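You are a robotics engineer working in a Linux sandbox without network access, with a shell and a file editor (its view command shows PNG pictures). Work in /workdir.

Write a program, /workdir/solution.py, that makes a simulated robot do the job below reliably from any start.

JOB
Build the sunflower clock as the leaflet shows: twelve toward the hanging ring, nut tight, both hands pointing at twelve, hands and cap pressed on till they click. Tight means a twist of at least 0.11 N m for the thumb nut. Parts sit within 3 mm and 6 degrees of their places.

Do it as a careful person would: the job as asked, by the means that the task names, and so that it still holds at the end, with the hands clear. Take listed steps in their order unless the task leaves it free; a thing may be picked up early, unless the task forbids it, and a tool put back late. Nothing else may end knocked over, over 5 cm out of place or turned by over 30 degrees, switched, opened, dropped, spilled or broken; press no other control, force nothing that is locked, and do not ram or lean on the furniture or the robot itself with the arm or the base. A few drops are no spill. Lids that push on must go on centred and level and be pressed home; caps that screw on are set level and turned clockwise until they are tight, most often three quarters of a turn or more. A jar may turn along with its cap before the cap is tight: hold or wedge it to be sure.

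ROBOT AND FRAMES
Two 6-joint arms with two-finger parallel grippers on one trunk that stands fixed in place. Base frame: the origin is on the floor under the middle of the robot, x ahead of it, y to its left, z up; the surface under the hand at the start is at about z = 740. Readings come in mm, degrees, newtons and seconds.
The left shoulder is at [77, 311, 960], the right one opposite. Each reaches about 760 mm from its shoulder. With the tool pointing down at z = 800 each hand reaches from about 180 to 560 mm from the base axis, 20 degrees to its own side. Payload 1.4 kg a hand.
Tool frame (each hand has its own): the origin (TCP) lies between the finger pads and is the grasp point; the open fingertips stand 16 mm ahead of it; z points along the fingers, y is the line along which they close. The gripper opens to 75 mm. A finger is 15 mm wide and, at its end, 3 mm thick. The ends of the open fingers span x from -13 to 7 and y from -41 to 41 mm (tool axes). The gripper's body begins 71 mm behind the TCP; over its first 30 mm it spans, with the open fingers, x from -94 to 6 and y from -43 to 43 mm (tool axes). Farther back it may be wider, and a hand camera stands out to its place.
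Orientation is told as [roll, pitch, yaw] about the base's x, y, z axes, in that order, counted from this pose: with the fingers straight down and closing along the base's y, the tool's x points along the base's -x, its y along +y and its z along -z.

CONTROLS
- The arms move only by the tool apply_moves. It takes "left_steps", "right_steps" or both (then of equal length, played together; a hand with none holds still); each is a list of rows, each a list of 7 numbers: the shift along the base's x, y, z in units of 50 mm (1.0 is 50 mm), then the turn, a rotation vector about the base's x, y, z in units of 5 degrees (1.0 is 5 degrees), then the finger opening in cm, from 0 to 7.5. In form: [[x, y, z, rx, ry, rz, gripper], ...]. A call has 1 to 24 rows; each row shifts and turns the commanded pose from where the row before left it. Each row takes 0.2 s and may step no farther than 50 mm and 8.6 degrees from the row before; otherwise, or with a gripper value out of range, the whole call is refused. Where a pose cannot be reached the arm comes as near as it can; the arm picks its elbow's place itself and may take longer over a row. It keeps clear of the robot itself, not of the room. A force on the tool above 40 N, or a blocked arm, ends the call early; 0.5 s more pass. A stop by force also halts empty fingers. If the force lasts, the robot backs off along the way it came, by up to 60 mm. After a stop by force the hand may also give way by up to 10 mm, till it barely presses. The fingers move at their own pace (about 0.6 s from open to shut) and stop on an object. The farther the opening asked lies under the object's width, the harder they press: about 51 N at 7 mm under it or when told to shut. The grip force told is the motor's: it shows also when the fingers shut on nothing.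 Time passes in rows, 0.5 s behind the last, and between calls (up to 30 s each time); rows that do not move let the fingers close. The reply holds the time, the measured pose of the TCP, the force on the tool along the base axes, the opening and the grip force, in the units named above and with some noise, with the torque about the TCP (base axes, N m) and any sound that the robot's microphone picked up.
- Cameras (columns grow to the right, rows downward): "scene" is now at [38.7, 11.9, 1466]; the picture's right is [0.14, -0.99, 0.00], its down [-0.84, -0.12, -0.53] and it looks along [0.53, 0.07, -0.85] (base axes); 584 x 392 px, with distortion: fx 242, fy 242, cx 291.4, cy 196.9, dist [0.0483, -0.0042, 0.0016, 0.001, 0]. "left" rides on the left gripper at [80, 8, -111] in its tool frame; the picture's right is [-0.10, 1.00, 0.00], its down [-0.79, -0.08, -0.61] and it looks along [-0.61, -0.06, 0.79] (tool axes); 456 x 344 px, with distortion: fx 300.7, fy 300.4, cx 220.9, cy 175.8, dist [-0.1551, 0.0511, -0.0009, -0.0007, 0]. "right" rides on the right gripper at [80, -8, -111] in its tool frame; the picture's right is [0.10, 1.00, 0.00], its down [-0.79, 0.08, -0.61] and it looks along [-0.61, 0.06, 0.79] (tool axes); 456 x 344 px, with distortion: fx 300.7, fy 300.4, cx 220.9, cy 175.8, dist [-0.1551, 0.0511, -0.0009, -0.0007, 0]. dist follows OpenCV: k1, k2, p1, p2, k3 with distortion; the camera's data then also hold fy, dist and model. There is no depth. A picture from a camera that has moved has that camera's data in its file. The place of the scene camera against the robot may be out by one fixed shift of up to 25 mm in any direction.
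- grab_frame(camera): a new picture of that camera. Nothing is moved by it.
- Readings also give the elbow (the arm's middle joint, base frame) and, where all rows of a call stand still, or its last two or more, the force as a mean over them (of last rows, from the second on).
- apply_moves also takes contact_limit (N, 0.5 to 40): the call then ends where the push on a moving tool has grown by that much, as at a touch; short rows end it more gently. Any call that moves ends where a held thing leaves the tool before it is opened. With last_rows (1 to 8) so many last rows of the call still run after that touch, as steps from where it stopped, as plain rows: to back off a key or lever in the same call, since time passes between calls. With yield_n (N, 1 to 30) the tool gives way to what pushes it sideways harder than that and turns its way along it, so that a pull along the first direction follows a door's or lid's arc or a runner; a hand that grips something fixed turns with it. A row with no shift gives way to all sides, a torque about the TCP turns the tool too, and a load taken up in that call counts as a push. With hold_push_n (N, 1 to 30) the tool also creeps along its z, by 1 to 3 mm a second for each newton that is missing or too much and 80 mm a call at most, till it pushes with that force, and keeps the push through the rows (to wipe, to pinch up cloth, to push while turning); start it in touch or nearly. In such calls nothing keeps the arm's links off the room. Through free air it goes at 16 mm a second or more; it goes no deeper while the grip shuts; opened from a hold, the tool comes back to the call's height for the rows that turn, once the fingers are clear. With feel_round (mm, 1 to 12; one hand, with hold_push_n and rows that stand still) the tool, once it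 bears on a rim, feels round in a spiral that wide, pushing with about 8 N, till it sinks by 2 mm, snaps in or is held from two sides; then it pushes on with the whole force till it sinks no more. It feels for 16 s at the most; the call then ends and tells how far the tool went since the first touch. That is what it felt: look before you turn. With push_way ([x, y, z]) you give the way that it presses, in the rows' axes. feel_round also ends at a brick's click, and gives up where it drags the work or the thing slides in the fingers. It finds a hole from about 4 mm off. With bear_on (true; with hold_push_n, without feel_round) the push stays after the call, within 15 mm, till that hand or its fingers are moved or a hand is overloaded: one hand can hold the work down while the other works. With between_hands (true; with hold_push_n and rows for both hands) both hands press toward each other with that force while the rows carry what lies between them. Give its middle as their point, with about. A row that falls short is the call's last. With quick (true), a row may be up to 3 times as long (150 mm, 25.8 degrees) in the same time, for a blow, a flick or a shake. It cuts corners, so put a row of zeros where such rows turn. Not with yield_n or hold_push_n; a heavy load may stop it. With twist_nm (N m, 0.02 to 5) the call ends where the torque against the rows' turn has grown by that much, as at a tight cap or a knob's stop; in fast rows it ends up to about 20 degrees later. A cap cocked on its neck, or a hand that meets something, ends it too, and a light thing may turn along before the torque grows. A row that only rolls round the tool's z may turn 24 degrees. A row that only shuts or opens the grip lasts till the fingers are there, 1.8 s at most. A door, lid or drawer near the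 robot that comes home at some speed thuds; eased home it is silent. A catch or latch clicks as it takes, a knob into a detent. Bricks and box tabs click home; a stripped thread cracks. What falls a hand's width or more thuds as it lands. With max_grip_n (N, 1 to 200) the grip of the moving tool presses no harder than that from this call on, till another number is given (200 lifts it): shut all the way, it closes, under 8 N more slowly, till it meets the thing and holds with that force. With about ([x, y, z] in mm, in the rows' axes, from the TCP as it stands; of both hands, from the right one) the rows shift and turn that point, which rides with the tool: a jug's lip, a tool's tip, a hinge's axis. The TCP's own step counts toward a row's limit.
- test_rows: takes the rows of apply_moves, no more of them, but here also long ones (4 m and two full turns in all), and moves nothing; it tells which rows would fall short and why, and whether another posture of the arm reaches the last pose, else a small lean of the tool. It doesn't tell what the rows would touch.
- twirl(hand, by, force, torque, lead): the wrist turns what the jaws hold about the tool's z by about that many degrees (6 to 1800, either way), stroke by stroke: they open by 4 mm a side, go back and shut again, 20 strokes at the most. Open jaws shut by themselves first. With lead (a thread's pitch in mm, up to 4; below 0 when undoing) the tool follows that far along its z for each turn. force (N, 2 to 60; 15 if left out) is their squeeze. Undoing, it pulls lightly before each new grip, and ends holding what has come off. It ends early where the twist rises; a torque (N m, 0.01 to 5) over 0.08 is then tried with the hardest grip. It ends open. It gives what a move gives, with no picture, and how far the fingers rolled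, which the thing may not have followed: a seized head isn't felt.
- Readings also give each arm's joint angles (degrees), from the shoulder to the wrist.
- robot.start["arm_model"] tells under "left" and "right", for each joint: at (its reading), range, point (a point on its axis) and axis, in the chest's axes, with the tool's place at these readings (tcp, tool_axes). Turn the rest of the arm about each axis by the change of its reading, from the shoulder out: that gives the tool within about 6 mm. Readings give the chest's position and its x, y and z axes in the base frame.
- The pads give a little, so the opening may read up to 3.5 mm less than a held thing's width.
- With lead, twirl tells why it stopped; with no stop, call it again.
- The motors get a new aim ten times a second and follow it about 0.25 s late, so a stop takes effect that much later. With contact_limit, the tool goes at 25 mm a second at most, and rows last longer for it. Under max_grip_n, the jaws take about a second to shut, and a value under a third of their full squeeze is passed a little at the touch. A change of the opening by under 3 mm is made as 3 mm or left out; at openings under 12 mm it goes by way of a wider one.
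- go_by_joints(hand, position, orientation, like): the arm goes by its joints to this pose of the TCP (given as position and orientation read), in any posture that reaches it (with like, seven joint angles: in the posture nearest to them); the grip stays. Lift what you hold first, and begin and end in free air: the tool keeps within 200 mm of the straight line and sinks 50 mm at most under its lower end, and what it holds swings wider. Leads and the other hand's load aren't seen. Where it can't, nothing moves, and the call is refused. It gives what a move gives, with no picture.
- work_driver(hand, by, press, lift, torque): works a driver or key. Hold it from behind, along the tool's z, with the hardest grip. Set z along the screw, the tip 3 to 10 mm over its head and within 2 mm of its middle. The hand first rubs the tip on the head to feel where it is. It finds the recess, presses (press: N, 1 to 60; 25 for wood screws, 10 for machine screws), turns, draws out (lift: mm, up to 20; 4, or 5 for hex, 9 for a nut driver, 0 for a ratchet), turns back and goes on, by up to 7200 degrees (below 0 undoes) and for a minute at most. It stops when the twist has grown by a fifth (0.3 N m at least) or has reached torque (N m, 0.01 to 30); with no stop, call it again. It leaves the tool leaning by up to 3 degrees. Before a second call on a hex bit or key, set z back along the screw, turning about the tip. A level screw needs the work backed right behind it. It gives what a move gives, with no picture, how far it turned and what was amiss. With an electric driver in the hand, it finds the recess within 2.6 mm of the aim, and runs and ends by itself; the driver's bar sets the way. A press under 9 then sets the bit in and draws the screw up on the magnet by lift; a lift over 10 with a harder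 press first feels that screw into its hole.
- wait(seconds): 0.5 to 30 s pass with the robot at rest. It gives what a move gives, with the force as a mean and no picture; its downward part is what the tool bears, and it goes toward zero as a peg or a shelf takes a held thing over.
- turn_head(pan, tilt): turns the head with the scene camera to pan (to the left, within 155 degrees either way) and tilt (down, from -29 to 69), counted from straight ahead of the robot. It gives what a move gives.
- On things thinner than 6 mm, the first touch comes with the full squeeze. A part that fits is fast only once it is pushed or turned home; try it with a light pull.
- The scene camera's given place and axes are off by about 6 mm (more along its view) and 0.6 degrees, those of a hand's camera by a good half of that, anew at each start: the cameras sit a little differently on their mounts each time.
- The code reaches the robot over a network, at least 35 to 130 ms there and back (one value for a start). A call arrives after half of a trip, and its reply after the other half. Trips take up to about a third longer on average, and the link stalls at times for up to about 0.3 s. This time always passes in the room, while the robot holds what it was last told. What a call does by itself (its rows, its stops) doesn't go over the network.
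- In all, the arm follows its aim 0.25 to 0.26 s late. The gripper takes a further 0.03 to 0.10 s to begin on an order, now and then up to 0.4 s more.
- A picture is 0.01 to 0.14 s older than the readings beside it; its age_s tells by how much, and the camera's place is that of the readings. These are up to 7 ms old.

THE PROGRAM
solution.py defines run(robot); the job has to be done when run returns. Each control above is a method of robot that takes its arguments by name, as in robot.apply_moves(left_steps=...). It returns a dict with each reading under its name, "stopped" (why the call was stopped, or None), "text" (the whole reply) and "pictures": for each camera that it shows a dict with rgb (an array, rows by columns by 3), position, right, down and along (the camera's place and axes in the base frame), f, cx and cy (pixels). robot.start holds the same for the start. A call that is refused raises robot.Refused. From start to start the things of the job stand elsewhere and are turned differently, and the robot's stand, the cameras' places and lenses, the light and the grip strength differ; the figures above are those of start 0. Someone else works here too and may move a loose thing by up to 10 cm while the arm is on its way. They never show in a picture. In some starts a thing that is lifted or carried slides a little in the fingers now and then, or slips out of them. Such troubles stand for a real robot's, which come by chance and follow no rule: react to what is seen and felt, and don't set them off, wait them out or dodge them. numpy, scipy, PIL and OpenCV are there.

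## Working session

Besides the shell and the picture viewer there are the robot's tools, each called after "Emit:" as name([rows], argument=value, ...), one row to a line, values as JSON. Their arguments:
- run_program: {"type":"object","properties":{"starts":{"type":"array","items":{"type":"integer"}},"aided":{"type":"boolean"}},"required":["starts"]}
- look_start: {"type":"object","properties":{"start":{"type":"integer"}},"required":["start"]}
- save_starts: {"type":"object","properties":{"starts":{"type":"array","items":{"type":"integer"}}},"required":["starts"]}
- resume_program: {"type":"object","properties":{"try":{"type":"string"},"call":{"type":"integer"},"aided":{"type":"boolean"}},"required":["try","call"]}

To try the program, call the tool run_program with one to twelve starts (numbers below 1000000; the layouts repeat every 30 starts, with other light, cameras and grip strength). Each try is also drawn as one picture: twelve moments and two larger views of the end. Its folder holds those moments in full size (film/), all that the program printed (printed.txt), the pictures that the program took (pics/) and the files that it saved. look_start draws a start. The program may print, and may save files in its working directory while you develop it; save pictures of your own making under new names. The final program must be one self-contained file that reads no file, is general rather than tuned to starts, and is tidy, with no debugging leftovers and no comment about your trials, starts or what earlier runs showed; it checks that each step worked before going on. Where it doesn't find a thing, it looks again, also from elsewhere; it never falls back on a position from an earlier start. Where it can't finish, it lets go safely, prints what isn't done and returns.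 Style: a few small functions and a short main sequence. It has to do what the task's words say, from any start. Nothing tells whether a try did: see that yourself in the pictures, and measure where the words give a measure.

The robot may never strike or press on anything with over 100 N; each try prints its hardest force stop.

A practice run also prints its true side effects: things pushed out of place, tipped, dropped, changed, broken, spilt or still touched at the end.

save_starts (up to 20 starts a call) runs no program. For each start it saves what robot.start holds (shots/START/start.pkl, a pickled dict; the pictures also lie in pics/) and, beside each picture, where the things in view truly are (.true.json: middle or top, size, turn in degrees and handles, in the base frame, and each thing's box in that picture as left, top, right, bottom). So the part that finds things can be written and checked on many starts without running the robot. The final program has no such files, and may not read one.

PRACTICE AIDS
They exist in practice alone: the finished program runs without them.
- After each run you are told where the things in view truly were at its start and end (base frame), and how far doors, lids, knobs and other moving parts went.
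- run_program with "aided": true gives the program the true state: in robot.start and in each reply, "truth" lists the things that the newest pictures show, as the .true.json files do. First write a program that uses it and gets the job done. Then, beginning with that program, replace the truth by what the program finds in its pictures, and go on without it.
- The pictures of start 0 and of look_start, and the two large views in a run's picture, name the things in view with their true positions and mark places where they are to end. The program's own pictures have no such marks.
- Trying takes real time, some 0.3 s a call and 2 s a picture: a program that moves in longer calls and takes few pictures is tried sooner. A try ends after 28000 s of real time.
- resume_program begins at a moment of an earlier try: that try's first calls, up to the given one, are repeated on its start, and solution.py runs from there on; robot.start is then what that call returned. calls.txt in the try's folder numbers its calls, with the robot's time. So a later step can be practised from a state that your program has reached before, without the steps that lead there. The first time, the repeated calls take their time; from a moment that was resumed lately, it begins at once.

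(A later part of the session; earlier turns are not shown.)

```bash
cd /workdir && cat src/e_bench.py
```

```text
# ---------------------------------------------------------------- knowing where things are

LOOSE = FACE, PETAL, HOUR, MINUTE, CAP, NUT
ASKEW = 40, 40, 30, 8, 8, 10  # how far a thing may seem out of place before an arm's errors are known


class Thing:
    def __init__(self, part, pose):
        self.part, self.pose = part, pose


class Relief:
    """The heights of what stands on the table, each widened a little, or much."""

    def __init__(self, things):
        heights = np.full((900, 500), TABLE, np.float32)
        solids = [carry(pose, points) for shape, pose in things for _, points in shape.solids]
        for points in sorted(solids, key=lambda points: points[:, 2].max()):
            cv2.fillConvexPoly(heights, cv2.convexHull(np.int32(points[:, :2] / 2 + (0.5, 450.5))), points[:, 2].max())
        self.maps = {wide: cv2.dilate(heights, np.ones((wide + 1,) * 2)) for wide in (2, 12)}

    def under(self, points, wide=2):
        x, y = np.clip(points[:, :2] / 2 + (0.5, 450.5), 0, (499, 899)).astype(int).T
        return self.maps[wide][y, x]

    def resting(self, part, pose):
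        """The height at which a part would lie at a place, and how far its pose may differ from that."""
        rim = carry(pose, part.shape.marks[::4, :3])
        heights = self.under(np.vstack([rim + shift for shift in box((-4, 4), (-4, 4), [0])]))
        low, high = np.percentile(np.where(heights > CRUISE, TABLE, heights), (0, 95))
        if part is BACK:
            return STAR, (5, 5, 2, 0.5, 0.5, 10)
        return (low + high) / 2, (5, 5, 3, 0.7, 0.7, 10) if high - low < 1 else (5, 5, 5, 8, 8, 10)


class Bench:
    """The arms, and what is known of the things on the table."""

    def __init__(self, robot):
        self.robot, self.arms = robot, [Arm(robot, side) for side in SIDES]
        self.tray, self.clock = None, Thing(BACK, None)
        self.loose, self.mounted = [], []  # mounted things have their poses in the clock's axes
        self.gone = []  # things that were not where they seemed to be
        self.scene_shift, self.state = np.zeros(3), None
        self.doubt = np.diag(np.square([0.4, 0.7, 0.7, 4, 2.5, 2.5, 3, 3, 4] * 2 + [30] * 3))  # see learn_errors

    def things(self, but=None):
        """The (shape, pose) pairs of the parts."""
        held = {arm.held: arm.pose @ arm.hold for arm in self.arms if arm.held}
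        parts = [(thing, held.get(thing, thing.pose)) for thing in (self.clock, *self.loose)]
        parts += [(thing, self.clock.pose @ thing.pose) for thing in self.mounted]
        return [(thing.part.shape, pose) for thing, pose in parts if thing is not but]

    def relief(self, but=None):
        return Relief([(TRAY, self.tray), (ROUND_TRAY, self.tray), (STAND, np.eye(4)), *self.things(but)])

    def missing(self, part):
        return (8 if part is PETAL else 1) - sum(thing.part.name == part.name for thing in self.loose + self.mounted)

    def find(self, part):
        """The loose things of a kind."""
        for _ in range(2):
            if found := [thing for thing in self.loose if thing.part.name == part.name]:
                return found
            self.gather()
        raise Missed(f"the {part.name} was not found")

    def is_on(self, part):
        return sum(thing.part is part for thing in self.mounted) == (8 if part is PETAL else 1)

    @property
    def work_spot(self):
        """A place on the board that both hands reach well."""
        return np.array([self.tray[0, 3] - 108, 10, STAR])

    def nearest_arm(self, thing):
        return min(self.arms, key=lambda arm: norm(thing.pose[:3, 3] - shoulder(arm.side)))

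    def use(self, arm):
        for other in self.arms:
            if other is not arm:
                other.park()

    def spot_clock(self, view, middle, half, step, slack):
        """Searches a picture for the clock, by its face once that is on, else by its hub."""
        part, seat = (FACE, FACE_SEAT) if self.is_on(FACE) else (BACK, np.eye(4))
        height = STAR + seat[2, 3]
        found = spot(view, part, np.r_[middle[:2], height], half, step, 1, lambda _: (height, slack))
        if not found:
            raise Missed("the clock was not seen")
        return found[0].pose @ inv(seat), found[0].score

    def overview(self):
        """A picture of the whole table, and the middle and half the size of what is to be searched in it."""
        self.use(None)
        picture = self.robot.grab_frame(camera="scene")["pictures"]["scene"]
        view = View(picture, white_balance(picture), frame(self.scene_shift) @ camera_pose(picture))
        _, guess = next(search(view, TRAY, "grey", range(-12, 13, 3), np.array([550, 50, BOARD]), (330, 700), 8))
        tray, share = fit([view], TRAY, guess, (40, 40, 15, 0.2, 0.2, 1), (20, 12, 8, 5, 3, 2, 2))
        if share < 0.35:
            raise Missed("the board was not seen")
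        self.tray = level(tray, BOARD)
        view.pose = self.tray @ inv(tray) @ view.pose
        return view, carry(self.tray, (-90, 0, 0)), (295, 510), 2.5

    def clock_from_above(self):
        view, *field = self.overview()
        clock, score = self.spot_clock(view, *field, (5, 5, 2, 0.1, 0.1, 10))
        if score < 0.3:
            raise Missed("the clock was not seen")
        return clock if self.is_on(FACE) else toward_ring(view, clock)

    def survey(self, view, *field):
        """Searches a picture for the parts whose places aren't known."""
        own = view.things
        for part in filter(self.missing, LOOSE):
            view.things = [*own, (ROUND_TRAY, self.tray), *self.things()]
            for seen in spot(view, part, *field, self.missing(part) + 2, functools.partial(self.relief().resting, part)):
                known = [thing.pose for thing in self.gone + self.loose if thing.part.name == part.name]
                if seen.score > 0.4 and self.missing(part) and all(apart(seen.pose, pose) > 20 for pose in known):
                    self.loose.append(Thing(seen.part, seen.pose))

    def gather(self):
        """Looks for missing parts with the head, and then with the hands from all round."""
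        self.survey(*self.overview())
        for arm, swing in itertools.product(self.arms, (-40, -5, 25)):
            if any(map(self.missing, LOOSE)):
                base = frame(shoulder(arm.side), swing * SIDES[arm.side])
                self.use(arm)
                arm.travel(base @ frame((300, 0, 0), pitch=0) @ FLIP)
                self.survey(arm.look(), carry(base, (400, 0, BOARD - base[2, 3])), (260, 260), 1.5)
        self.gone = []

    def face_clock(self, arm, back, height, turn, pitch):
        """Brings a hand to where its camera sees the clock."""
        place = self.clock.pose[:3, 3]
        self.use(arm)
        arm.opening = 75
        arm.travel(frame((*place[:2], height), bearing(place - shoulder(arm.side)) + turn)
                   @ frame((-back, 0, 0), pitch=pitch) @ FLIP)

    def calibrate(self):
        """Finds the arms' errors from views of the clock, and then the scene camera's."""
        self.robot.turn_head(pan=5, tilt=58)
        self.clock.pose = self.clock_from_above()
        for arm in self.arms:
            arm.find_fingers()
            for stand in ((260, 990, 0, -15), (150, 930, 40, -14), (90, 890, 0, -20), (150, 900, -40, -26)):
                self.face_clock(arm, *stand)
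                self.sight_clock(arm, ASKEW)
                self.learn_errors(arm, moved=False)
        self.scene_shift[:2] += (self.clock.pose - self.clock_from_above())[:2, 3]
        self.clock.pose = self.clock_from_above()
        self.gather()

    def sight_clock(self, arm, slack=(10, 10, 5, 0.7, 0.7, 10)):
        """Looks where the clock is, and searches round that place if it isn't there."""
        view, last = arm.look(), self.clock.pose
        own = view.things

        def match(guess):
            self.clock.pose = guess
            view.things = own + self.things(but=self.clock)
            return fit([view], BACK_SHAPE, guess, slack)

        pose, share = match(last)
        if share < 0.65:
            view.things = own
            found = self.spot_clock(view, last[:3, 3], (250, 250), 2, slack)[0]
            if not self.is_on(FACE):
                found = found @ frame(yaw=45 * round(wrap(heading(last) - heading(found)) / 45))
            guesses = [found] + [swung(last, view.eye, found[:3, 3]) @ frame(yaw=yaw) for yaw in (0, -10, 10)]
            pose, share = max([(pose, share), *map(match, guesses[:4 if slack is ASKEW else 1])], key=second)
        self.clock.pose = pose if share > 0.5 else last
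        if share <= 0.5:
            raise Missed("the clock is not where it was")

    def read_dial(self, arm):
        """The heading of the twelve. The star looks the same every 45 degrees, so the numerals settle the clock's."""
        face, match = toward_twelve(arm.look(self.things()[1:]), self.clock.pose @ FACE_SEAT)
        if match < 0.3:
            raise Missed("the numerals were not seen")
        self.clock.pose = self.clock.pose @ frame(yaw=45 * round(wrap(heading(face) - heading(self.clock.pose)) / 45))
        return wrap(heading(face) - heading(self.clock.pose))

    def learn_errors(self, arm, moved=True):
        """The clock, as just seen, lies level at a known height; a Kalman filter draws the arms' errors from that."""
        seen, own = inv(arm.pose) @ self.clock.pose, np.arange(9) + 9 * self.arms.index(arm)

        def miss(x):
            return gap(frame((x[18], x[19], STAR), x[20]), arm.pose_at(arm.joints, x[own]) @ seen)

        if self.state is None or moved:
            self.state = np.r_[self.arms[0].errors, self.arms[1].errors, self.clock.pose[:2, 3],
                               heading(self.clock.pose)]
        slopes = rates(miss, self.state)
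        for moved in (moved, True):
            doubt = self.doubt + np.diag(np.square([0.05] * 18 + [50.0 * moved] * 3))
            weights = inv(slopes @ doubt @ slopes.T + np.diag(np.square([1.5] * 3 + [0.3] * 3)))
            if miss(self.state) @ weights @ miss(self.state) < 40:
                break
        gain, before = doubt @ slopes.T @ weights, self.state
        for _ in range(3):
            self.state = before - gain @ (miss(self.state) - slopes @ (self.state - before))
        self.doubt = doubt - gain @ slopes @ doubt
        self.arms[0].errors, self.arms[1].errors = self.state[:9], self.state[9:18]
        self.clock.pose = arm.pose @ seen

    def sight_hold(self, arm, slack=(1, 0.5, 1, 0.5, 1, 1)):
        """Looks how the held part sits in the hand, where it may slide and turn between the pads."""
        pose, share = fit_round(arm.look(self.things(but=arm.held)), arm.held.part.shape, arm.pose @ arm.hold, slack,
                                inv(arm.hold) @ frame(TIP - (0, 0, 5)))
        if share < 0.22:
            raise Missed(f"the {arm.held.part.name} is not in the hand")
        arm.hold = inv(arm.pose) @ pose

    def sight(self, arm, thing):
        """Makes sure of a thing's pose from close by."""
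        if thing is self.clock:
            return self.sight_clock(arm)
        pose, share = fit_round(arm.look(self.things(but=thing)), thing.part.shape, thing.pose, (4, 4, 2, 0.7, 0.7, 3))
        if share < 0.5:
            raise Missed(f"the {thing.part.name} is not where it was")
        thing.pose = pose

    def locate(self, arm, thing):
        """Looks closely for a thing round its last place."""
        if thing is self.clock:
            self.sight_clock(arm)
            return self.learn_errors(arm)
        view, part = arm.look(self.things(but=thing)), thing.part if thing.part.upright else CAP
        resting = functools.partial(self.relief(but=thing).resting, part)
        found = spot(view, part, thing.pose[:3, 3], (130, 130), 1.5, 3, resting)
        found.append(closer_look(view, part, thing.pose, resting(thing.pose)[1], (12, 8, 5, 3, 2)))
        seen = max(found, key=lambda seen: seen.score - apart(seen.pose, thing.pose) / 300)
        if seen.score < 0.5:
            self.loose.remove(thing)
            self.gone.append(thing)
            raise Missed(f"the {thing.part.name} is not where it was")
        thing.pose, thing.part = seen.pose, seen.part


# ---------------------------------------------------------------- choosing grips

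ROOM = 7  # between an open finger and the part
PITCHES = (-10, 3, -16, -24, -33, -40, 16, 28, 37)
BODY = np.vstack([box(range(-94, 11, 20), range(-48, 49, 16), [-68]), box((58, 80, 102), (-30, -10, 10, 30), (-89, -133)),
                  box((-85, -5), (-40, 40), (-160, -240))])
Plan = namedtuple("Plan", "arm tool target kind")


def grip(part, turn, pitch, along=0):
    """The tool's pose in a part's axes, with the fingertips' lowest edge at the part's hold, or along from it."""
    return frame(part.hold + np.array([along, 0, abs(pitch) * 0.07]), turn, pitch) @ FLIP @ frame(-TIP)


def strain(relief, arm, tool, opening, rise=0):
    """How awkward a tool pose is; infinite if it, or a rise above it, is out of reach or something is in the way."""
    top = raised(tool, rise)
    if norm(tool[:3, 3] - shoulder(arm.side)) > 790 or (margin := joint_margin(q := joints_for(arm.side, top))) < 0:
        return np.inf
    if (margin := min(margin, joint_margin(arm.joints_at(top)))) < 0:
        return np.inf
    tips, body = carry(tool, fingers(opening).marks[::5, :3]), carry(tool, BODY)
    sunk = (relief.under(tips) - tips[:, 2]).max()
    if sunk > 6 or (relief.under(body, 12) - body[:, 2]).max() > -6:
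        return np.inf
    return 10 / (margin + 3) + max(sunk, 0) / 3 + abs(tilt(tool @ FLIP) - 10) / 15 + abs(q[5]) / 300


def holds(relief, part, poses, ways, rise=0):
    """For each (arm, turn, pitch, along) that can hold a part at one of some poses: the least strain, and the pose."""
    best = {}
    for way in ways:
        tool = grip(part, *way[1:])
        costs = [strain(relief, way[0], pose @ tool, part.width + 2 * ROOM, rise) for pose in poses]
        if min(costs, default=np.inf) < np.inf:
            best[way] = min(costs), poses[np.argmin(costs)]
    return best


def alike(part, pose):
    """The poses of a part that can't be told from one pose."""
    return [pose @ frame(yaw=yaw) for yaw in (ALL_ROUND if len(part.turns) == 1 else [0])]


def spare_places(bench, relief, thing):
    """Free, flat places for a thing, clear of the clock's way to the work spot; the nearest come first."""
    radius = thing.part.shape.radius
    way = np.linspace(bench.clock.pose[:2, 3], bench.work_spot[:2], 8)
    disc = lathe(*[(r, 0) for r in np.linspace(3, max(radius + 6, 35), 6)], sides=30)
    places = []
    for place in box(range(250, 600, 15), bench.tray[1, 3] + np.arange(-450, 451, 15), [0]):
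        heights = relief.under(place + disc)
        if np.ptp(heights) < 1 and heights[0] < BOARD + 1 and norm(way - place[:2], axis=1).min() > 155 + radius:
            places.append(place + (0, 0, heights[0]))

    def awkward(place):
        return norm(place - thing.pose[:3, 3]) / 3 + max(60, min(abs(norm(place - shoulder(s)) - 480) for s in SIDES))

    chosen = []
    for place in sorted(places, key=awkward):
        if all(norm(place - other) > 50 for other in chosen):
            chosen.append(place)
    return chosen


def plan(bench, thing, goal, aside=False):
    """How to take a thing to its goal, or else to a place from which it can be taken there. None if out of reach."""
    part, relief = thing.part, bench.relief(but=thing)
    ways = list(itertools.product(bench.arms, part.turns, PITCHES if part.upright else (-34, -22, 45)))
    takes = holds(relief, part, alike(part, thing.pose), ways)
    if part is PETAL and not takes:
        takes = holds(relief, part, [thing.pose], [(*way, along) for way in ways for along in (12, -18, -46)])
    if part.upright:
        ways = [(arm, turn, pitch) for arm, turn, pitch in ways
                if (part is not PETAL or turn == 180) and (part.width > 30 or part is BACK or abs(pitch) < 20)]
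        sets = holds(relief, part, alike(part, goal), ways, part.entries[0][0] + 5)
    else:
        place = spare_places(bench, relief, thing)[0] + (0, 0, 8)
        sets = holds(relief, part, [frame(place, yaw, -75) @ frame((0, 0, -7)) for yaw in ALL_ROUND], ways)

    def best(first, then):
        return min(((way, first[way][0] + then[way][0]) for way in first if way in then), key=second, default=(None, 50))

    way, target = best(takes, sets)[0], None
    if way and not aside and tilt(thing.pose) < 6:
        target = sets[way][1]
    elif takes and part is not BACK:
        least = np.inf
        for rank, place in enumerate(spare_places(bench, relief, thing)):
            for yaw in range(0, 360, 30) if len(part.turns) > 1 else [0]:
                there = holds(relief, part, alike(part, frame(place, yaw)), {**takes, **sets})
                (one, cost), more = best(takes, there), best(there, sets)[1]
                if one and cost + more + rank / 8 < least:
                    way, target, least = one, there[one][1], cost + more + rank / 8
            if least < 3 + rank:
                break
    if target is not None:
        thing.pose = takes[way][1]
        kind = "set" if apart(target, goal) < 1 else "move"
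        return Plan(way[0], thing.pose @ grip(part, *way[1:]), target, kind)


def shove(shape, tips, way):
    """Yields, for every 20 mm that each of some fingertips goes one way, the pose it has shoved a flat shape into.

    The tips and the way are complex numbers in the shape's axes.
    """
    rim, places, turns = shape.marks[:, :2] @ (1, 1j), 0 * tips, 0 * tips.real
    for length in range(2, 162, 2):
        spins = np.exp(1j * turns)
        own = (tips + length * way - places) / spins
        near = rim[abs(own[:, None] - rim).argmin(1)]
        normal = np.exp(1j * np.angle(near - own))
        push = normal * np.exp(1j * np.clip(np.angle(way / spins / normal), -0.4, 0.4))
        turn = (near.conj() * push).imag / (0.7 * rim.var())
        amount = np.maximum(4 - abs(near - own), 0) / ((push + 1j * turn * near) / normal).real
        places, turns = places + amount * push * spins, turns + amount * turn
        if length % 20 == 0:
            yield length, [frame((z.real, z.imag, 0), np.degrees(angle)) for z, angle in zip(places, turns)]


def lanes(arm, thing, relief):
    """Ways to shove a thing, the best first: the cost, a frame at the thing's rim with x along the way, how far."""
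    marks, flat = thing.part.shape.marks[:, :3], level(thing.pose, 0)
    rim = carry(thing.pose, marks)
    floor = BOARD if relief.under(rim).max() > TABLE else TABLE
    handle, base = (-20 * (thing.part is PETAL), 0, 0), lathe((25, 0), sides=8)

    def awkward(pose):
        far = norm((carry(pose, handle) - shoulder(arm.side))[:2]) - 470
        return (max(far, 290 - pose[0, 3], 0) + 40 * (relief.under(carry(pose, base)).min() < floor)
                + 30 * (relief.under(carry(pose, marks[::4]), 12).max() > floor))

    found = []
    for yaw in range(0, 360, 15):
        lane, cost = frame((*flat[:2, 3], floor), yaw), 0
        x, y, _ = carry(inv(lane), rim).T
        tips = np.array([x[abs(y - aside) < 5].min() - 5 + 1j * aside for aside in np.arange(y.min(), y.max(), 4)])
        way = np.exp(1j * np.radians(yaw - heading(flat)))
        for length, moves in shove(thing.part.shape, tips * way, way):
            cost += 1 + 4 * max(relief.under(rim + length * lane[:3, 0]).max() - floor, 0)
            ends = np.convolve([awkward(flat @ move) for move in (np.eye(4), *moves, np.eye(4))], [1 / 3] * 3, "valid")
            found += [(cost + end, lane @ frame((tip.real, tip.imag, 0)), length)
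                      for end, tip, move in zip(ends, tips, moves) if norm(move[:2, 3]) > 20]
    return sorted(found, key=itemgetter(0))


def plan_drag(bench, thing):
    """How to shove a thing that can't be gripped to a better place, with the shut fingers' tips behind it."""
    arm, relief = bench.nearest_arm(thing), bench.relief(but=thing)

    @functools.cache
    def poke(turn, *point):
        tools = [frame(point, bearing(point - shoulder(arm.side)), pitch) @ frame(yaw=turn) @ FLIP @ frame(-TIP)
                 for pitch in (37, 25, 0, -15, -25, -33, -40, -46, -51, -55)]
        return min(((tool, strain(relief, arm, tool, 0)) for tool in tools), key=second)

    best, least = None, np.inf
    for (cost, lane, length), room, turn in itertools.product(lanes(arm, thing, relief), (14, 8, 3), (0, 90, -90)):
        own = cost / 12 + 6 / room
        if own < least:
            start, first = poke(turn, *carry(lane, (-room, 0, 0)))
            if own + first < least:
                end, then = poke(turn, *carry(lane, (length, 0, 0)))
                if own + first + then / 4 < least:
                    best, least = Plan(arm, start, end, "drag"), own + first + then / 4
    if best is None:
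        raise Missed(f"the {thing.part.name} is out of reach")
    return best
```

```bash
cd /workdir && cat src/c_vision.py; ls dev; cat dev/traces.py dev/say.sh dev/hi.sh
```

```text
# ---------------------------------------------------------------- seeing

def ramp(value, zero, one):
    return np.clip((value - zero) / (one - zero), 0, 1)


TINTS = {  # how much a hue, saturation and brightness look like each colour, from 0 to 1
    "yellow": lambda h, s, v: ramp(s * h, 8, 38) * (0.4 + 0.6 * ramp(h, 34, 42)) * ramp(h, 88, 70) * ramp(v, 0.1, 0.35),
    "green": lambda h, s, v: ramp(h, 50, 90) * ramp(h, 180, 150) * ramp(s, 0.1, 0.28),
    "orange": lambda h, s, v: ramp(h, 70, 48) * ramp(h, 10, 22) * ramp(s, 0.15, 0.85),
    "brass": lambda h, s, v: ramp(h, 70, 52) * ramp(h, 28, 38) * ramp(s, 0.3, 0.75) * ramp(v, 1.3, 0.5),
    "brown": lambda h, s, v: ramp(h, 44, 28) * ramp(h, -25, -5) * ramp(s, 0.08, 0.3) * ramp(v, 0.8, 0.45),
    "red": lambda h, s, v: ramp(abs(h), 20, 6) * ramp(s, 0.25, 0.65),
    "white": lambda h, s, v: ramp(v, 0.3, 1.0) * ramp(s, 0.45, 0.2),
    "grey": lambda h, s, v: ramp(s, 0.32, 0.2) * ramp(v, 0.15, 0.22) * ramp(v, 0.66, 0.56),
    "dark": lambda h, s, v: ramp(v, 0.6, 0.15) * ramp(s, 0.8, 0.3),
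    "hole": lambda h, s, v: 1 - v ** 0.4,
}


def tint(rgb, colour):
    h, s, v = np.moveaxis(cv2.cvtColor(np.float32(rgb), cv2.COLOR_RGB2HSV), -1, 0)
    return TINTS[colour](wrap(h - 90) + 90, s, v)


def white_balance(picture):
    rgb = picture["rgb"] / 255
    grey = rgb[(tint(rgb, "grey") > 0.5) & (rgb.max(2) > 0.3)]
    return np.median(grey[:, 1:2] / grey, axis=0) if len(grey) > 500 else np.ones(3)


def camera_pose(picture):
    pose = frame(picture["position"])
    pose[:3, :3] = Rotation.from_matrix(np.c_[picture["right"], picture["down"], picture["along"]]).as_matrix()
    return pose


class View:
    """A picture, the pose it was taken from, and the (shape, pose) pairs known to stand in it."""

    def __init__(self, picture, gains, pose, things=()):
        rgb = np.float32(picture["rgb"]) / 255
        self.rgb = np.float32(np.clip(rgb * (gains + (1 - gains) * ramp(rgb, 0.9, 1)), 0, 1))
        self.focal = np.array([picture["f"], picture.get("fy", picture["f"])])
        self.centre = np.array([picture["cx"], picture["cy"]])
        self.distortion = picture.get("dist", np.zeros(5))
        self.pose, self.things = pose, list(things)

    @property
    def eye(self):
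        return self.pose[:3, 3]

    def project(self, points):
        local = carry(inv(self.pose), points)
        x, y = np.moveaxis(np.clip(local[..., :2] / np.maximum(local[..., 2:], 1e-3), -3, 3), -1, 0)
        k1, k2, p1, p2, k3 = self.distortion
        rr = np.minimum(x * x + y * y, 3)
        scale = 1 + rr * (k1 + rr * (k2 + rr * k3))
        return np.stack([x * scale + 2 * p1 * x * y + p2 * (rr + 2 * x * x),
                         y * scale + 2 * p2 * x * y + p1 * (rr + 2 * y * y)], -1) * self.focal + self.centre

    def sample(self, pixels):
        return cv2.remap(self.rgb, np.float32(pixels), None, cv2.INTER_CUBIC,
                         borderMode=cv2.BORDER_REPLICATE).clip(0, 1)

    def covers(self, pixels):
        return np.all((pixels > 4) & (pixels < np.array(self.rgb.shape[1::-1]) - 5), axis=-1)

    def cast(self, points, extra=()):
        """Along the rays through the points: how far behind each the first thing lies, and its colour."""
        rays = points - self.eye
        ways = unit(rays)
        depth, colour = np.full(len(rays), np.inf), np.full(len(rays), "", "U8")
        for shape, pose in [*self.things, *extra]:
            eye = carry(inv(pose), self.eye)
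            near = np.flatnonzero((ways @ (self.eye - pose[:3, 3])) ** 2 > eye @ eye - shape.radius ** 2)
            distance, hit = shape.cast(eye, ways[near] @ pose[:3, :3])
            first = distance < depth[near]
            depth[near[first]], colour[near[first]] = distance[first], hit[first]
        return depth - norm(rays, axis=1), colour

    def look_up(self, points, room=-8):
        """The colours at a 2-D array of points, and which of them are in view with some room behind them."""
        pixels = self.project(points)
        free = self.cast(points.reshape(-1, 3))[0].reshape(points.shape[:2]) > room
        return self.sample(pixels), self.covers(pixels) & free


def outline(view, shape, pose):
    """The marks on a shape's visible outline, with their colours and outward normals in the picture."""
    points = carry(pose, shape.marks[:, :3])
    way, one, other = (shape.marks[:, i:i + 3] @ pose[:3, :3].T for i in (3, 6, 9))
    rays = points - view.eye
    index = np.flatnonzero(((one * rays).sum(1) * (other * rays).sum(1) < 0) & view.covers(view.project(points)))
    points, rays, way = points[index], rays[index], way[index]
    out = unit(np.cross(rays, way))
    out *= (np.sign((out * (one + other)[index]).sum(1)) * (rays @ view.pose[:3, 2]) / view.focal[0])[:, None]
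    colours = shape.colours[shape.marks[index, 12].astype(int)]
    keep = np.isin(colours, [*TINTS, "metal"])
    for offset, allowance in ((-2.5, 10), (-1, 4), (1, 10), (3, 10)):
        behind, seen = view.cast(points + offset * out, [(shape, pose)])
        keep &= ((seen == colours) == (offset < 0)) & (behind > -allowance - 3 * norm(offset * out, axis=1))
    pixels = view.project(points)
    normals = unit(view.project(points + 0.1 * way) - pixels)[:, ::-1] * [1, -1]
    normals *= np.sign((normals * (view.project(points + out) - pixels)).sum(1))[:, None]
    return shape.marks[index[keep], :3], colours[keep], pixels[keep], normals[keep]


def find_edges(view, colours, pixels, normals, reach):
    """Along each normal: the offset in pixels at which the colour ends, and how sure that is."""
    steps = np.arange(-reach - 3, reach + 3.01, 0.5)
    lines = pixels[:, None] + steps[:, None] * normals[:, None]
    strips = sum(view.sample(lines + k * normals[:, None, ::-1] * [1, -1]) for k in (-1, 0, 1)) / 3
    drop = np.full(strips.shape[:2], 0.12)
    for colour in set(colours) - {"metal"}:
        own = tint(strips[colours == colour], colour)
        drop[colours == colour] = -6.3 * gaussian_filter1d(own, 2.5, axis=1, order=1)
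    slope = norm(gaussian_filter1d(strips, 1.2, axis=1, order=1), axis=2)
    peak = (slope >= np.roll(slope, 1, 1)) & (slope > np.roll(slope, -1, 1)) & (abs(steps) <= reach)
    best = (peak * drop * np.sqrt(slope) * np.exp(-0.5 * (steps / reach) ** 2)).argmax(1).clip(1, len(steps) - 2)
    row = np.arange(len(best))
    before, at, after = (slope[row, best + k] for k in (-1, 0, 1))
    fine = np.clip((before - after) / np.minimum(before - 2 * at + after, -1e-9), -1, 1) / 4
    return steps[best] + fine, ramp(drop[row, best], 0.02, 0.16) * ramp(at, 0.003, 0.012) * peak[row, best]


def edge_terms(view, shape, pose, reach):
    """Per outline mark: how it moves with the pose, how far off it is, and its weight."""
    marks, colours, pixels, normals = outline(view, shape, pose)
    if len(marks) == 0:
        return np.zeros((0, 8))
    slopes = rates(lambda change: (view.project(carry(nudge(pose, change), marks)) * normals).sum(1), np.zeros(6))
    return np.column_stack([slopes, *find_edges(view, colours, pixels, normals, reach)])


def fit(views, shape, guess, slack, reaches=(12, 8, 5, 3, 2, 2), axes=np.eye(4)):
    """The pose near a guess that lays the shape's outline on the pictures' edges, and the share that agrees.

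    The slack tells how far the pose may stray along and round some axes that are fixed to the shape.
    """
    pose, stray = guess, rates(lambda change: gap(axes, nudge(np.eye(4), change) @ axes) / slack, np.zeros(6))
    pull = stray.T @ stray
    for reach in reaches:
        terms = np.vstack([edge_terms(view, shape, pose, reach) for view in views])
        if len(terms) < 12:
            return pose, 0.0
        slopes, offsets, sure = terms[:, :6], terms[:, 6], terms[:, 7]
        change, back = np.zeros(6), gap(pose, guess)
        for scale in np.geomspace(reach, reach / 5, 6):
            weights = sure / (1 + ((offsets - slopes @ change) / scale) ** 2) ** 2
            change = np.linalg.solve(slopes.T @ (slopes * weights[:, None]) + pull,
                                     slopes.T @ (weights * offsets) + pull @ back)
        pose = nudge(pose, change)
    return pose, float(np.mean((sure > 0.2) & (abs(offsets - slopes @ change) < 1)))


def fit_round(view, shape, guess, slack, axes=np.eye(4)):
    """A close fit at the guess or, if that agrees clearly less, the best of some looser fits round it."""
    pose, share = fit([view], shape, guess, slack, (4, 3, 2, 2), axes)
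    if share > 0.8:
        return pose, share
    starts = [frame(view.pose[:3, :2] @ shift) @ guess for shift in box((-4, 0, 4), (-4, 0, 4))]
    other = max((fit([view], shape, start, slack, (10, 6, 4, 2, 2), axes) for start in starts), key=second)
    return other if other[1] > share + 0.12 else (pose, share)


def stencil(shape, colour, yaw, slant, step):
    """What a shape covers of a plan view, seen at a slant, and a band round that."""
    solids = [carry(frame(yaw=yaw), points) for own, points in shape.solids if own == colour]
    flat = [(points[:, :2] + points[:, 2:] * slant) / step for points in solids]
    band = max(2, round(6 / step))
    half = int(max(abs(points).max() for points in flat)) + band + 2
    inner = np.zeros((2 * half + 1, 2 * half + 1), np.uint8)
    for points in flat:
        cv2.fillConvexPoly(inner, cv2.convexHull(np.int32((points + half) * 16)), 1, shift=4)
    grown = cv2.dilate(inner, cv2.getStructuringElement(cv2.MORPH_ELLIPSE, (2 * band + 1, 2 * band + 1)))
    return np.float32(inner), np.float32(grown - inner)


def search(view, shape, colour, yaws, middle, half, step):
    """Yields (score, pose), best first, where the picture, laid flat, has a patch of that colour and shape."""
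    x, y = np.meshgrid(*(np.arange(-reach, reach, step) for reach in half))
    points = np.stack([x, y, 0 * x], -1) + middle
    rgb, seen = view.look_up(points, 15)
    seen = cv2.erode(np.float32(seen), np.ones((5, 5)))
    wide = np.ones((int(shape.points[:, 1].max() / step) * 2 + 5,) * 2)
    own = cv2.morphologyEx(np.float32(tint(rgb, colour) * seen), cv2.MORPH_TOPHAT, wide)
    ray = middle - view.eye
    scores = []
    for yaw in yaws:
        means = []
        for mask in stencil(shape, colour, yaw, ray[:2] / max(-ray[2], 20), step):
            total, area = (cv2.filter2D(image, -1, mask, borderType=cv2.BORDER_CONSTANT) for image in (own, seen))
            means.append((total / np.maximum(area, 0.5), area / mask.sum()))
        scores.append((means[0][0] - means[1][0]) * ramp(means[0][1], 0.2, 0.8) * ramp(means[1][1], 0.1, 0.5))
    best, turn = np.max(scores, 0), np.argmax(scores, 0)
    while best.max() > 0:
        at = np.unravel_index(best.argmax(), best.shape)
        pose = frame(points[at], yaws[turn[at]])
        yield float(best[at]), pose
        best[norm(carry(inv(pose), points) / (1.3, 0.8, 1), axis=2) < shape.radius] = 0


Sighting = namedtuple("Sighting", "pose score part")


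def closer_look(view, part, pose, slack, reaches):
    """Fits a part to a patch of its colour, in each way that it may lie there."""
    guesses = [(part, pose)] + [(part, pose @ frame((10, 0, 0), 180))] * (part is PETAL)
    if part is CAP:
        guesses += [(CAP_ON_SIDE, pose @ frame(yaw=yaw)) for yaw in range(0, 360, 30)]
    pose, share, part = max(((*fit([view], kind.shape, guess, slack, reaches), kind) for kind, guess in guesses),
                            key=lambda one: one[1] + 0.05 * one[2].upright)
    if part is CAP:
        red = view.sample(view.project(carry(pose, [lathe((radius, 12)) for radius in (1, 2, 3, 4)])))[..., 0]
        part = CAP_ON_TOP if red.min() < 0.35 * np.percentile(red, 75) else CAP  # its hole is dark
    if part is FACE:
        pose, match = toward_twelve(view, pose)
        share *= ramp(match, 0.2, 0.5)
    return Sighting(pose, share, part)


def spot(view, part, middle, half, step, count, resting):
    """The likeliest few sightings of a part; resting(pose) tells the height and slack it has there."""
    found = []
    reaches = np.geomspace(2 + max(6, part.shape.radius / 7) * view.focal[0] / norm(middle - view.eye), 2, 5)
    for score, pose in itertools.islice(search(view, part.shape, part.colour, part.yaws, middle, half, step), count):
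        height, slack = resting(pose)
        ray = pose[:3, 3] - view.eye
        seen = closer_look(view, part, frame(ray * (height - pose[2, 3]) / ray[2]) @ pose, slack, reaches)
        found.append(seen._replace(score=min(2 * score, 1) * seen.score))
    return sorted(found, key=second, reverse=True)


def toward_ring(view, clock):
    """A clock pose, turned so that it points at the hanging ring."""
    circles = np.array([lathe((radius, 0)) + RING for radius in (12, 5, 19)])
    shifted = np.vstack([circles + (x, y, 0) for x in (-2, 0, 2) for y in (-2, 0, 2)])

    def contrast(pose):
        rgb, seen = view.look_up(carry(pose, shifted))
        on, inside, outside = np.moveaxis(rgb[..., 2].reshape(9, 3, -1), 1, 0)
        return np.mean(on - np.maximum(inside, outside), axis=1).max() * seen.mean()

    return max((clock @ frame(yaw=yaw) for yaw in range(0, 360, 45)), key=contrast)


@functools.cache
def dial():
    """Points in rings round the face, and how light its numerals and its pointer make each."""
    drawing, font = np.zeros((700, 700), np.float32), cv2.FONT_HERSHEY_SIMPLEX
    for hour in range(1, 13):
        width, height = cv2.getTextSize(str(hour), font, 2.6, 10)[0]
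        x, y = 350 + 258 * np.sin(hour * np.pi / 6), 350 - 258 * np.cos(hour * np.pi / 6)
        cv2.putText(drawing, str(hour), (int(x - width / 2) + 3, int(y + height / 2) - 4), font, 2.6, 1, 10)
    cv2.fillConvexPoly(drawing, np.array([(350, 145), (325, 190), (375, 190)]), 1)
    points = np.array([lathe((radius, 5.5), sides=720) for radius in range(28, 63)])
    pixels = np.float32(350 - 5 * points[..., 1::-1])
    light = cv2.remap(cv2.GaussianBlur(drawing, (0, 0), 5), pixels, None, cv2.INTER_LINEAR)
    return points, light - light.mean()


def toward_twelve(view, face):
    """A face pose, turned so that it points at the twelve, and how well the numerals match."""
    points, drawn = dial()
    rgb, seen = view.look_up(carry(face, points))
    light = (rgb[..., 2] - rgb[..., 2][seen].sum() / max(seen.sum(), 1)) * seen
    match = np.fft.irfft(np.fft.rfft(light) * np.fft.rfft(drawn).conj()).sum(0)
    return face @ frame(yaw=match.argmax() / 2), match.max() / (norm(light) * norm(drawn) + 1e-9)
an1.py
build.py
cal1.py
cal2.py
cal3.py
cal4.py
cal5.py
clockcal.pkl
crop.py
dq.py
drags.py
drift.py
e1.py
e10.py
e11.py
e12.py
e13.py
e2.py
e3.py
e4.py
e5.py
e6.py
e7.py
e8.py
e9.py
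ed.py
em.py
facecal.pkl
fit0.py
fits.py
hi.sh
kin.py
kin0.py
lib.py
mock.py
mont.py
pecks.py
push_sim.py
say.sh
shim.py
st.py
starterr.pkl
t1.py
t2.py
traces.py
truecam.py
ts.py
ts2.py
tsurvey.py
util.py

ret = lambda r, pre, *a, **k: say("  ->", brief(r))
for _n in "centre_clock set_petal set_face set_nut tighten_nut press_on shift_clock fetch set_down drag approach insert lift free_hand".split():
    trace(None, _n)
trace(None, "close_in", ret, before=False, mark=False)
trace(None, "mount")
trace(None, "is_seated", lambda r, pre, b, arm, th, seat: say("  seated", r, th.part.name, gap(b.clock.pose @ seat, FITS[-1]["pose"]), "share", NOW["share"], true_gap(th, b, seat)), before=False, mark=False)
trace(None, "strays")
trace(None, "stroke", lambda r, pre, b, arm, a, e, h: say("   stroke", e, "tw", arm.twist, "Tz", arm.torque, "lag", arm.aim - arm.joints, "w", arm.width, "F", arm.force, "grip", NOW["reply"].get(arm.side + "_finger_force"), "tip", carry(inv(b.clock.pose) @ arm.pose, TIP), "head", heading(b.clock.pose), [(t["centre"], t["yaw"], t["tilt"]) for t in NOW["truth"] if t["name"] == "thumb nut"]), before=False, mark=False)
trace(Arm, "push", lambda r, pre, arm, f, *a: say("   push", f, arm.clicked, "z", arm.held and (arm.pose @ arm.hold)[2, 3] - STAR, "lag", arm.aim - arm.joints, "F", arm.force), before=False, mark=False)
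trace(Arm, "press", lambda r, pre, arm, f, *a: say("   press", f, arm.clicked, "z", arm.held and (arm.pose @ arm.hold)[2, 3] - STAR, "F", arm.force), before=False, mark=False)
trace(Bench, "read_dial", lambda r, pre, b, arm: say("  dial", r, "clock", pp(b.clock.pose)), before=False, mark=False)
trace(Bench, "gather")
_follow = Arm.follow
def follow_(arm, path, rest=1, learn=True):
    _follow(arm, path, rest, learn)
    if arm.opening == 0 and not arm.held:
        say("   poke tip", carry(arm.pose, TIP), "aimed", carry(arm.pose_at(path[-1], arm.errors), TIP), "F", arm.force)
Arm.follow = follow_
_tighten = tighten_nut
def tighten_nut(b):
    NOW["quiet"] = 1
    try:
        return _tighten(b)
    finally:
        NOW["quiet"] = 0
trace(None, "pick", lambda r, pre, b, th, arm, tool: say("  picked at", carry(inv(th.pose) @ arm.pose, TIP), "w", arm.width, "F", arm.force), before=False, mark=False)
trace(Bench, "sight_clock", lambda r, pre, b, arm, *a, **k: NOW.get("quiet") or say("  clock", pp(b.clock.pose), "d", gap(pre["clock"], b.clock.pose), "tilt", tilt(b.clock.pose), "share", NOW["share"], true_near(b.clock, b.clock.pose)), before=False, mark=False)
trace(Bench, "learn_errors", lambda r, pre, b, arm, *a, **k: say("  errors", arm.errors, "clock", pp(b.clock.pose), "tilt", tilt(b.clock.pose)), before=False, mark=False)
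trace(Bench, "sight", lambda r, pre, b, arm, th: say("  sight", brief(th), NOW["share"]), before=False, mark=False)
_lower = lower
def lower(*a, **k):
    NOW["quiet"] = 1
    try:
        r = _lower(*a, **k)
        say("  lower ->", r)
        return r
    finally:
        NOW["quiet"] = 0
trace(Bench, "sight_hold", lambda r, pre, b, arm, *a, **k: say("  hold", np.r_[arm.hold[:3, 3]], "d", gap(pre["holds"][b.arms.index(arm)], arm.hold), "share", NOW["share"], "at", pp(arm.pose @ arm.hold), "tilt", tilt(arm.pose @ arm.hold), true_near(arm.held, arm.pose @ arm.hold)), before=False, mark=False)
trace(Bench, "locate", lambda r, pre, b, arm, th: say("  located", brief(th), "tilt", tilt(th.pose), true_near(th, th.pose)), before=False, mark=False)
trace(Bench, "survey", lambda r, pre, b, *a: say("survey missing", [p.name for p in LOOSE if b.missing(p)], "tray", pp(b.tray), "clock", pp(b.clock.pose), *[brief(t) for t in b.loose]), before=False, mark=False)
trace(Arm, "find_fingers", lambda r, pre, arm: say("  mount", gap(arm.told_mount, arm.mount), NOW["share"]), before=False, mark=False)
trace(Arm, "edge", lambda r, pre, arm, point, shift, turn=0: say("     edge", np.array2string(shift, precision=2), turn * 1.0, "z", carry(arm.pose, point)[2] - STAR, "sh", NOW["share"], "lag", arm.aim - arm.joints, "F", arm.force), before=False, mark=False)
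_run = run


def run(robot):
    robot = Spy(robot)
    t0 = time.time()
    try:
        if "main" in globals():
            main(restore(RESUME, robot) if RESUME else Bench(robot))
        else:
            if RESUME:
                Bench.__init__ = lambda self, robot: (vars(self).update(vars(restore(RESUME, robot))), NOW.update(bench=self))[0]
                Bench.calibrate = lambda self: None
                for n, done in (("set_petals", FACE), ("set_face", FACE), ("screw_on_nut", HOUR), ("centre_clock", FACE)):
                    globals()[n] = lambda b, f=globals()[n], done=done: b.is_on(done) or f(b)
                globals()["press_on"] = lambda b, part, seat, f=press_on: b.is_on(part) or f(b, part, seat)
            _run(robot)
    except Exception:
        say(traceback.format_exc())
        print(traceback.format_exc()[-700:])
    finally:
        if NOW["bench"] and NOW["bench"].clock.pose is not None:
            MARKS.append((NOW["n"], "end", state(NOW["bench"])))
        dump()
        print("calls", NOW["n"], "sim", NOW["t"], "real", round(time.time() - t0), "cpu", round(time.process_time()))
#!/bin/bash
# say.sh try [from-call] [width] [to-call]
d=/workdir/runs/$1; [ -d $d ] || d=$(ls -d /workdir/runs/$1* | head -1)
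awk -v n=${2:-0} -v m=${4:-999999} '/^\[/{k=substr($1,2)+0} k>=n && k<=m' $d/say.txt | cut -c1-${3:-200}
#!/bin/bash
# hi.sh try [from] [to] [width]: the main lines only
./say.sh $1 ${2:-0} ${4:-170} ${3:-999999} | grep -v "  edge\|  errors\|\]   clock \|  sight \|  hold \|lower ->\|\] insert\|\] approach\|\] lift\|\] mount\|  mount \|\] set_down\|picked at\|\] fetch\|\] free_hand\|   stroke\|   push"
```

```bash
cd /workdir/dev && cat shim.py | head -150; cat build.py ed.py
```

```text
# ---------------------------------------------------------------- development shim
import pickle, time, os, traceback, base64, zlib
np.set_printoptions(precision=1, suppress=True, linewidth=200)
LOG, FITS, MARKS = [], [], []
NOW = {"t": 0.0, "n": 0, "pic": 0, "truth": [], "bench": None, "loud": True}
ALL_PARTS = {p.name: p for p in (BACK, PETAL, FACE, NUT, HOUR, MINUTE, CAP)}
ALL_PARTS.update(side=CAP_ON_SIDE, top=CAP_ON_TOP)
part_key = lambda p: next(k for k, v in ALL_PARTS.items() if v is p)
RESUME = None
TRUE_NAMES = {"petal": "wooden petal", "face": "seed face", "cap": "end cap"}


def shape_name(shape):
    for k, v in globals().items():
        if v is shape:
            return k
    for w in range(-3, 80):
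        if fingers(w) is shape:
            return f"fingers({w})"


class Spy:
    def __init__(self, robot):
        self.real, self.start, self.Refused = robot, robot.start, robot.Refused

    def __getattr__(self, name):
        if name.startswith("__") or name == "real":

        def call(**kw):
            r = getattr(self.real, name)(**kw)
            NOW["n"] += 1
            NOW["t"] = r.get("t", NOW["t"])
            NOW["reply"] = r
            if r.get("pictures"):
                NOW["pic"] = NOW["n"]
                NOW["truth"] = r.get("truth", [])
            b = NOW["bench"]
            LOG.append((NOW["n"], name, kw, {k: v for k, v in r.items() if k != "pictures"},
                        b and [(a.aim.copy(), a.errors.copy()) for a in b.arms]))
            extra = [l for l in r["text"].split("\n") if l and not l.startswith(("left_", "right_", "chest", "head", "t:")) and "joints allow" not in l and "stops so far" not in l]
            if extra and name != "grab_frame":
                say("   >>", name, " | ".join(extra)[:300])
            return r
        return call


def say(*a):
    line = " ".join(str(x) for x in [f"[{NOW['n']} {NOW['t']:.0f}s]", *[round(float(x), 2) if isinstance(x, (float, np.floating)) else x for x in a]])
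    with open("say.txt", "a") as f:
        f.write(line + "\n")


def pp(P):
    return np.r_[P[:3, 3], heading(P)]


def true_near(thing, pose):
    t = [t for t in NOW["truth"] if t["name"] == TRUE_NAMES.get(thing.part.name, thing.part.name)]
    if not t:
        return ""
    t = min(t, key=lambda t: norm(np.array(t["centre"]) - pose[:3, 3]))
    return f"true {t['centre']} {t['yaw']} tilt {t['tilt']}"


def true_gap(thing, b, seat):
    """true offset of the part's middle from where the seat would put it, in the seat's axes"""
    c = [t for t in NOW["truth"] if t["name"] == "clock back"]
    t = [t for t in NOW["truth"] if t["name"] == TRUE_NAMES.get(thing.part.name, thing.part.name)]
    if not c or not t:
        return ""
    goal = frame((*c[0]["centre"][:2], STAR), c[0]["yaw"] + 90) @ frame((-12, 0, 0)) @ seat
    t = min(t, key=lambda t: norm(np.array(t["centre"]) - goal[:3, 3]))
    mid = (thing.part.shape.points.max(0) + thing.part.shape.points.min(0)) / 2
    return f"TRUE {carry(inv(goal), t['centre']) - mid} yaw {wrap(t['yaw'] + (0 if thing.part is PETAL else 90) - heading(goal)):.0f} tilt {t['tilt']}"


def state(b):
    things = [b.clock, *b.loose, *b.mounted]
    idx = lambda t: ([i for i, u in enumerate(things) if u is t] + [None])[0]
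    return pickle.dumps(dict(
        bench={k: v for k, v in vars(b).items() if k not in ("robot", "arms", "clock", "loose", "mounted", "gone")},
        things=[{**vars(t), "part": part_key(t.part)} for t in things], nloose=len(b.loose),
        arms=[{**{k: v for k, v in vars(a).items() if k not in ("robot", "picture")}, "held": idx(a.held)} for a in b.arms], n=NOW["n"], t=NOW["t"]))


def restore(blob, robot):
    d = pickle.loads(blob)
    b = Bench.__new__(Bench)
    vars(b).update(d["bench"], robot=robot, gone=[])
    things = []
    for t in d["things"]:
        th = Thing(ALL_PARTS[t["part"]], t["pose"])
        vars(th).update({k: v for k, v in t.items() if k != "part"})
        things.append(th)
    b.clock, b.loose, b.mounted = things[0], things[1:1 + d["nloose"]], things[1 + d["nloose"]:]
    for t in b.mounted:
        t.pose = next((s for s in SLOTS if np.allclose(s, t.pose)), t.pose)
    b.arms = []
    for a in d["arms"]:
        arm = Arm.__new__(Arm)
        vars(arm).update(a, robot=robot, picture=None, held=None if a["held"] is None else things[a["held"]])
        b.arms.append(arm)
    NOW["n"], NOW["t"], NOW["bench"] = d["n"], d["t"], b
    return b


def dump():
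    pickle.dump(dict(log=LOG, fits=FITS, marks=MARKS), open("log.pkl", "wb"))


def brief(x):
    if isinstance(x, Thing):
        return f"{part_key(x.part)}{pp(x.pose)}"
    if isinstance(x, Arm):
        return x.side[0].upper()
    if isinstance(x, Part):
        return x.name
    if isinstance(x, Plan):
        return f"{x.kind} {x.arm.side[0].upper()} tool{pp(x.tool @ FLIP)} lean {tilt(x.tool @ FLIP):.0f} to{pp(x.target)}"
    if isinstance(x, np.ndarray):
        return str(pp(x) if x.shape == (4, 4) else x)
    if isinstance(x, (tuple, list)):
        return "(" + " ".join(brief(y) for y in x) + ")"
    if isinstance(x, (float, np.floating)):
        return f"{x:.2f}"
    if isinstance(x, Bench) or callable(x):
        return ""
    return str(x)


def trace(owner, name, after=None, before=True, mark=True):
    ns = globals() if owner is None else None
    f = ns.get(name) if ns else getattr(owner, name, None)
    if f is None:
        return

    @functools.wraps(f)
    def g(*a, **k):
        if mark and NOW["bench"] and NOW["bench"].clock.pose is not None:
            MARKS.append((NOW["n"], name, state(NOW["bench"])))
        if before:
            say(name, *[brief(x) for x in a])
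        pre = NOW["bench"] and dict(clock=NOW["bench"].clock.pose, holds=[x.hold for x in NOW["bench"].arms])
        try:
            r = f(*a, **k)
        except Missed as e:
            if not getattr(e, "told", 0):
"""build.py lib|dev|final|<name> [try call]   (resume from the last mark at that call)"""
import sys,glob,pickle,base64,zlib
mode=sys.argv[1]
src=''.join(open(f).read() for f in sorted(glob.glob('/workdir/src/*.py')))
shim=open('/workdir/dev/shim.py').read()
open('/workdir/dev/lib.py','w').write(src+shim)
if mode=='lib': sys.exit()
if mode!='final':
    src+='\n'+shim
    if mode!='dev': src+='\n'+open(f'/workdir/dev/{mode}.py').read()
    src+='\n'+open('/workdir/dev/traces.py').read()
    if len(sys.argv)>2:
        d=(glob.glob(f'/workdir/runs/{sys.argv[2]}') or glob.glob(f'/workdir/runs/{sys.argv[2]}*'))[0]
        marks=[m for m in pickle.load(open(d+'/log.pkl','rb'))['marks'] if m[0]==int(sys.argv[3])]
        print('resume',d,[m[1] for m in marks])
        src+=f"\nRESUME = zlib.decompress(base64.b64decode({base64.b64encode(zlib.compress(marks[-1][2]))!r}))\n"
open('/workdir/solution.py','w').write(src)
compile(src,'solution.py','exec')
def sub(path, old, new):
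    path='/workdir/src/'+{'a':'a_geometry','b':'b_shapes','c':'c_vision','d':'d_arm','e':'e_bench','f':'f_steps'}[path]+'.py'
    s=open(path).read()
    assert s.count(old)==1, (path, old, s.count(old))
    open(path,'w').write(s.replace(old,new))
def cut(path, start, end, new):
    """replace from the start marker up to (not including) the end marker; end None = to the end"""
    path='/workdir/src/'+{'a':'a_geometry','b':'b_shapes','c':'c_vision','d':'d_arm','e':'e_bench','f':'f_steps'}[path]+'.py'
    s=open(path).read()
    assert s.count(start)==1, (path, start, s.count(start))
    i=s.index(start); j=len(s) if end is None else s.index(end,i+1)
    open(path,'w').write(s[:i]+new+s[j:])
```

```bash
cd /workdir/dev && grep -n "seated\|shift_clock\|strays\|set_petal\|centre_clock" ../runs/036_start44/say.txt | cut -c1-190 | head -50
```

```text
21:[38 49s] centre_clock 
62:[98 153s] shift_clock  [444.3  10.  773.    0.4]
77:[117 182s] set_petal 
110:[160 227s]   seated True petal [ 0.2 -0.2  0.1  0.3  0.2 -0.3] share 0.96 TRUE [ 0.1 -0.3  0. ] yaw -0 tilt 0
111:[160 227s] set_petal 
141:[201 276s]   seated True petal [-0.  -0.3 -0.  -0.6 -0.1  0.2] share 0.99 TRUE [ 0.1 -0.2  0. ] yaw -0 tilt 0
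142:[201 276s] set_petal 
173:[241 323s]   seated True petal [ 0.7  0.3  0.4 -0.3 -0.2  0.1] share 0.95 TRUE [-0.1 -0.3  0. ] yaw -0 tilt 0
174:[241 323s] set_petal 
205:[284 376s]   seated True petal [-0.7 -0.2 -0.  -0.3 -0.  -0.2] share 0.99 TRUE [-1.4 -0.7  0. ] yaw -0 tilt 0
206:[284 376s] set_petal 
242:[335 436s]   seated True petal [ 0.7  0.6  0.2 -0.4  0.   0.3] share 0.99 TRUE [0.2 0.5 0. ] yaw 0 tilt 0
243:[335 436s] set_petal 
297:[409 536s]   seated True petal [ 0.3  0.5 -0.1 -0.3 -0.2 -0. ] share 1.0 TRUE [-0.2  0.4  0. ] yaw -0 tilt 0
298:[409 536s] set_petal 
299:[409 536s] shift_clock  [444.3  10.  773.  112. ]
351:[478 628s]   seated True petal [ 0.  -0.6 -0.2 -0.3  0.1 -0.1] share 0.81 TRUE [ 0.2 -0.5  0. ] yaw -0 tilt 0
352:[478 628s] set_petal 
407:[552 740s]   seated True petal [ 2.   0.4 -0.1 -0.1 -0.1 -0.2] share 1.0 TRUE [2.4 0.2 0. ] yaw -0 tilt 0
408:[552 740s] strays 
410:[555 743s]   seated False petal [ 4.6  0.   0.3  0.8 -0.5  0.5] share 0.98 TRUE [ 4.1 -0.1  0. ] yaw -0 tilt 0
411:[555 743s]   seated False petal [ 4.4  0.3  0.5 -0.1  0.6 -0.2] share 0.95 TRUE [3.7 0.5 0. ] yaw 0 tilt 0
412:[555 743s]   seated False petal [ 4.3  0.9 -0.7 -0.7  0.1  0.4] share 0.91 TRUE [5.3 0.2 0. ] yaw 0 tilt 0
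413:[555 743s]   seated False petal [ 4.6  0.5 -0.3 -0.6 -0.6 -0.3] share 0.96 TRUE [ 4.9 -0.1  0. ] yaw 0 tilt 0
414:[555 743s]   seated False petal [ 4.2 -0.3  0.3 -1.1 -0.4 -0.1] share 0.91 TRUE [4.8 0.1 0. ] yaw 0 tilt 0
415:[555 743s]   seated False petal [ 4.4 -0.1  0.6 -0.5  0.6  0.2] share 0.91 TRUE [4.5 0.2 0. ] yaw 0 tilt 0
416:[555 743s]   seated True petal [ 0.1 -0.9 -0.3  0.7 -0.3  0. ] share 0.99 TRUE [ 0.2 -0.5  0. ] yaw -0 tilt 0
417:[555 743s]   seated True petal [ 1.9  0.3 -0.2 -0.5 -0.1 -0.3] share 0.96 TRUE [2.4 0.2 0. ] yaw -0 tilt 0
419:[560 752s]   seated False petal [ 4.  -0.1  0.6 -0.3  0.2  0. ] share 0.88 TRUE [ 4.1 -0.1  0. ] yaw -0 tilt 0
420:[560 752s]   seated False petal [ 4.6 -0.2  0.4 -0.5  0.6  0.4] share 0.94 TRUE [3.7 0.5 0. ] yaw 0 tilt 0
421:[560 752s]   seated False petal [ 4.4 -0.2 -0.3  1.   0.6 -0.4] share 0.92 TRUE [5.3 0.2 0. ] yaw 0 tilt 0
422:[560 752s]   seated False petal [ 4.5 -0.1 -0.2 -0.4  0.3 -0. ] share 0.96 TRUE [ 4.9 -0.1  0. ] yaw 0 tilt 0
423:[560 752s]   seated False petal [ 4.4  0.1 -0.3 -0.7  0.4  0.3] share 0.92 TRUE [4.8 0.1 0. ] yaw 0 tilt 0
424:[560 752s]   seated False petal [ 4.9  0.1 -0.1 -0.6  0.2  0.2] share 0.88 TRUE [4.5 0.2 0. ] yaw 0 tilt 0
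425:[560 752s] set_petal 
443:[586 788s] set_petal 
478:[631 829s]   seated True petal [-0.   0.4  0.2  0.4  0.3  0.7] share 0.65 TRUE [ 3.1 -0.4  0. ] yaw -0 tilt 0
479:[631 829s] set_petal 
486:[641 844s] set_petal 
499:[673 895s] set_petal 
512:[703 945s] set_petal 
525:[735 993s] set_petal 
538:[765 1043s] set_petal 
```

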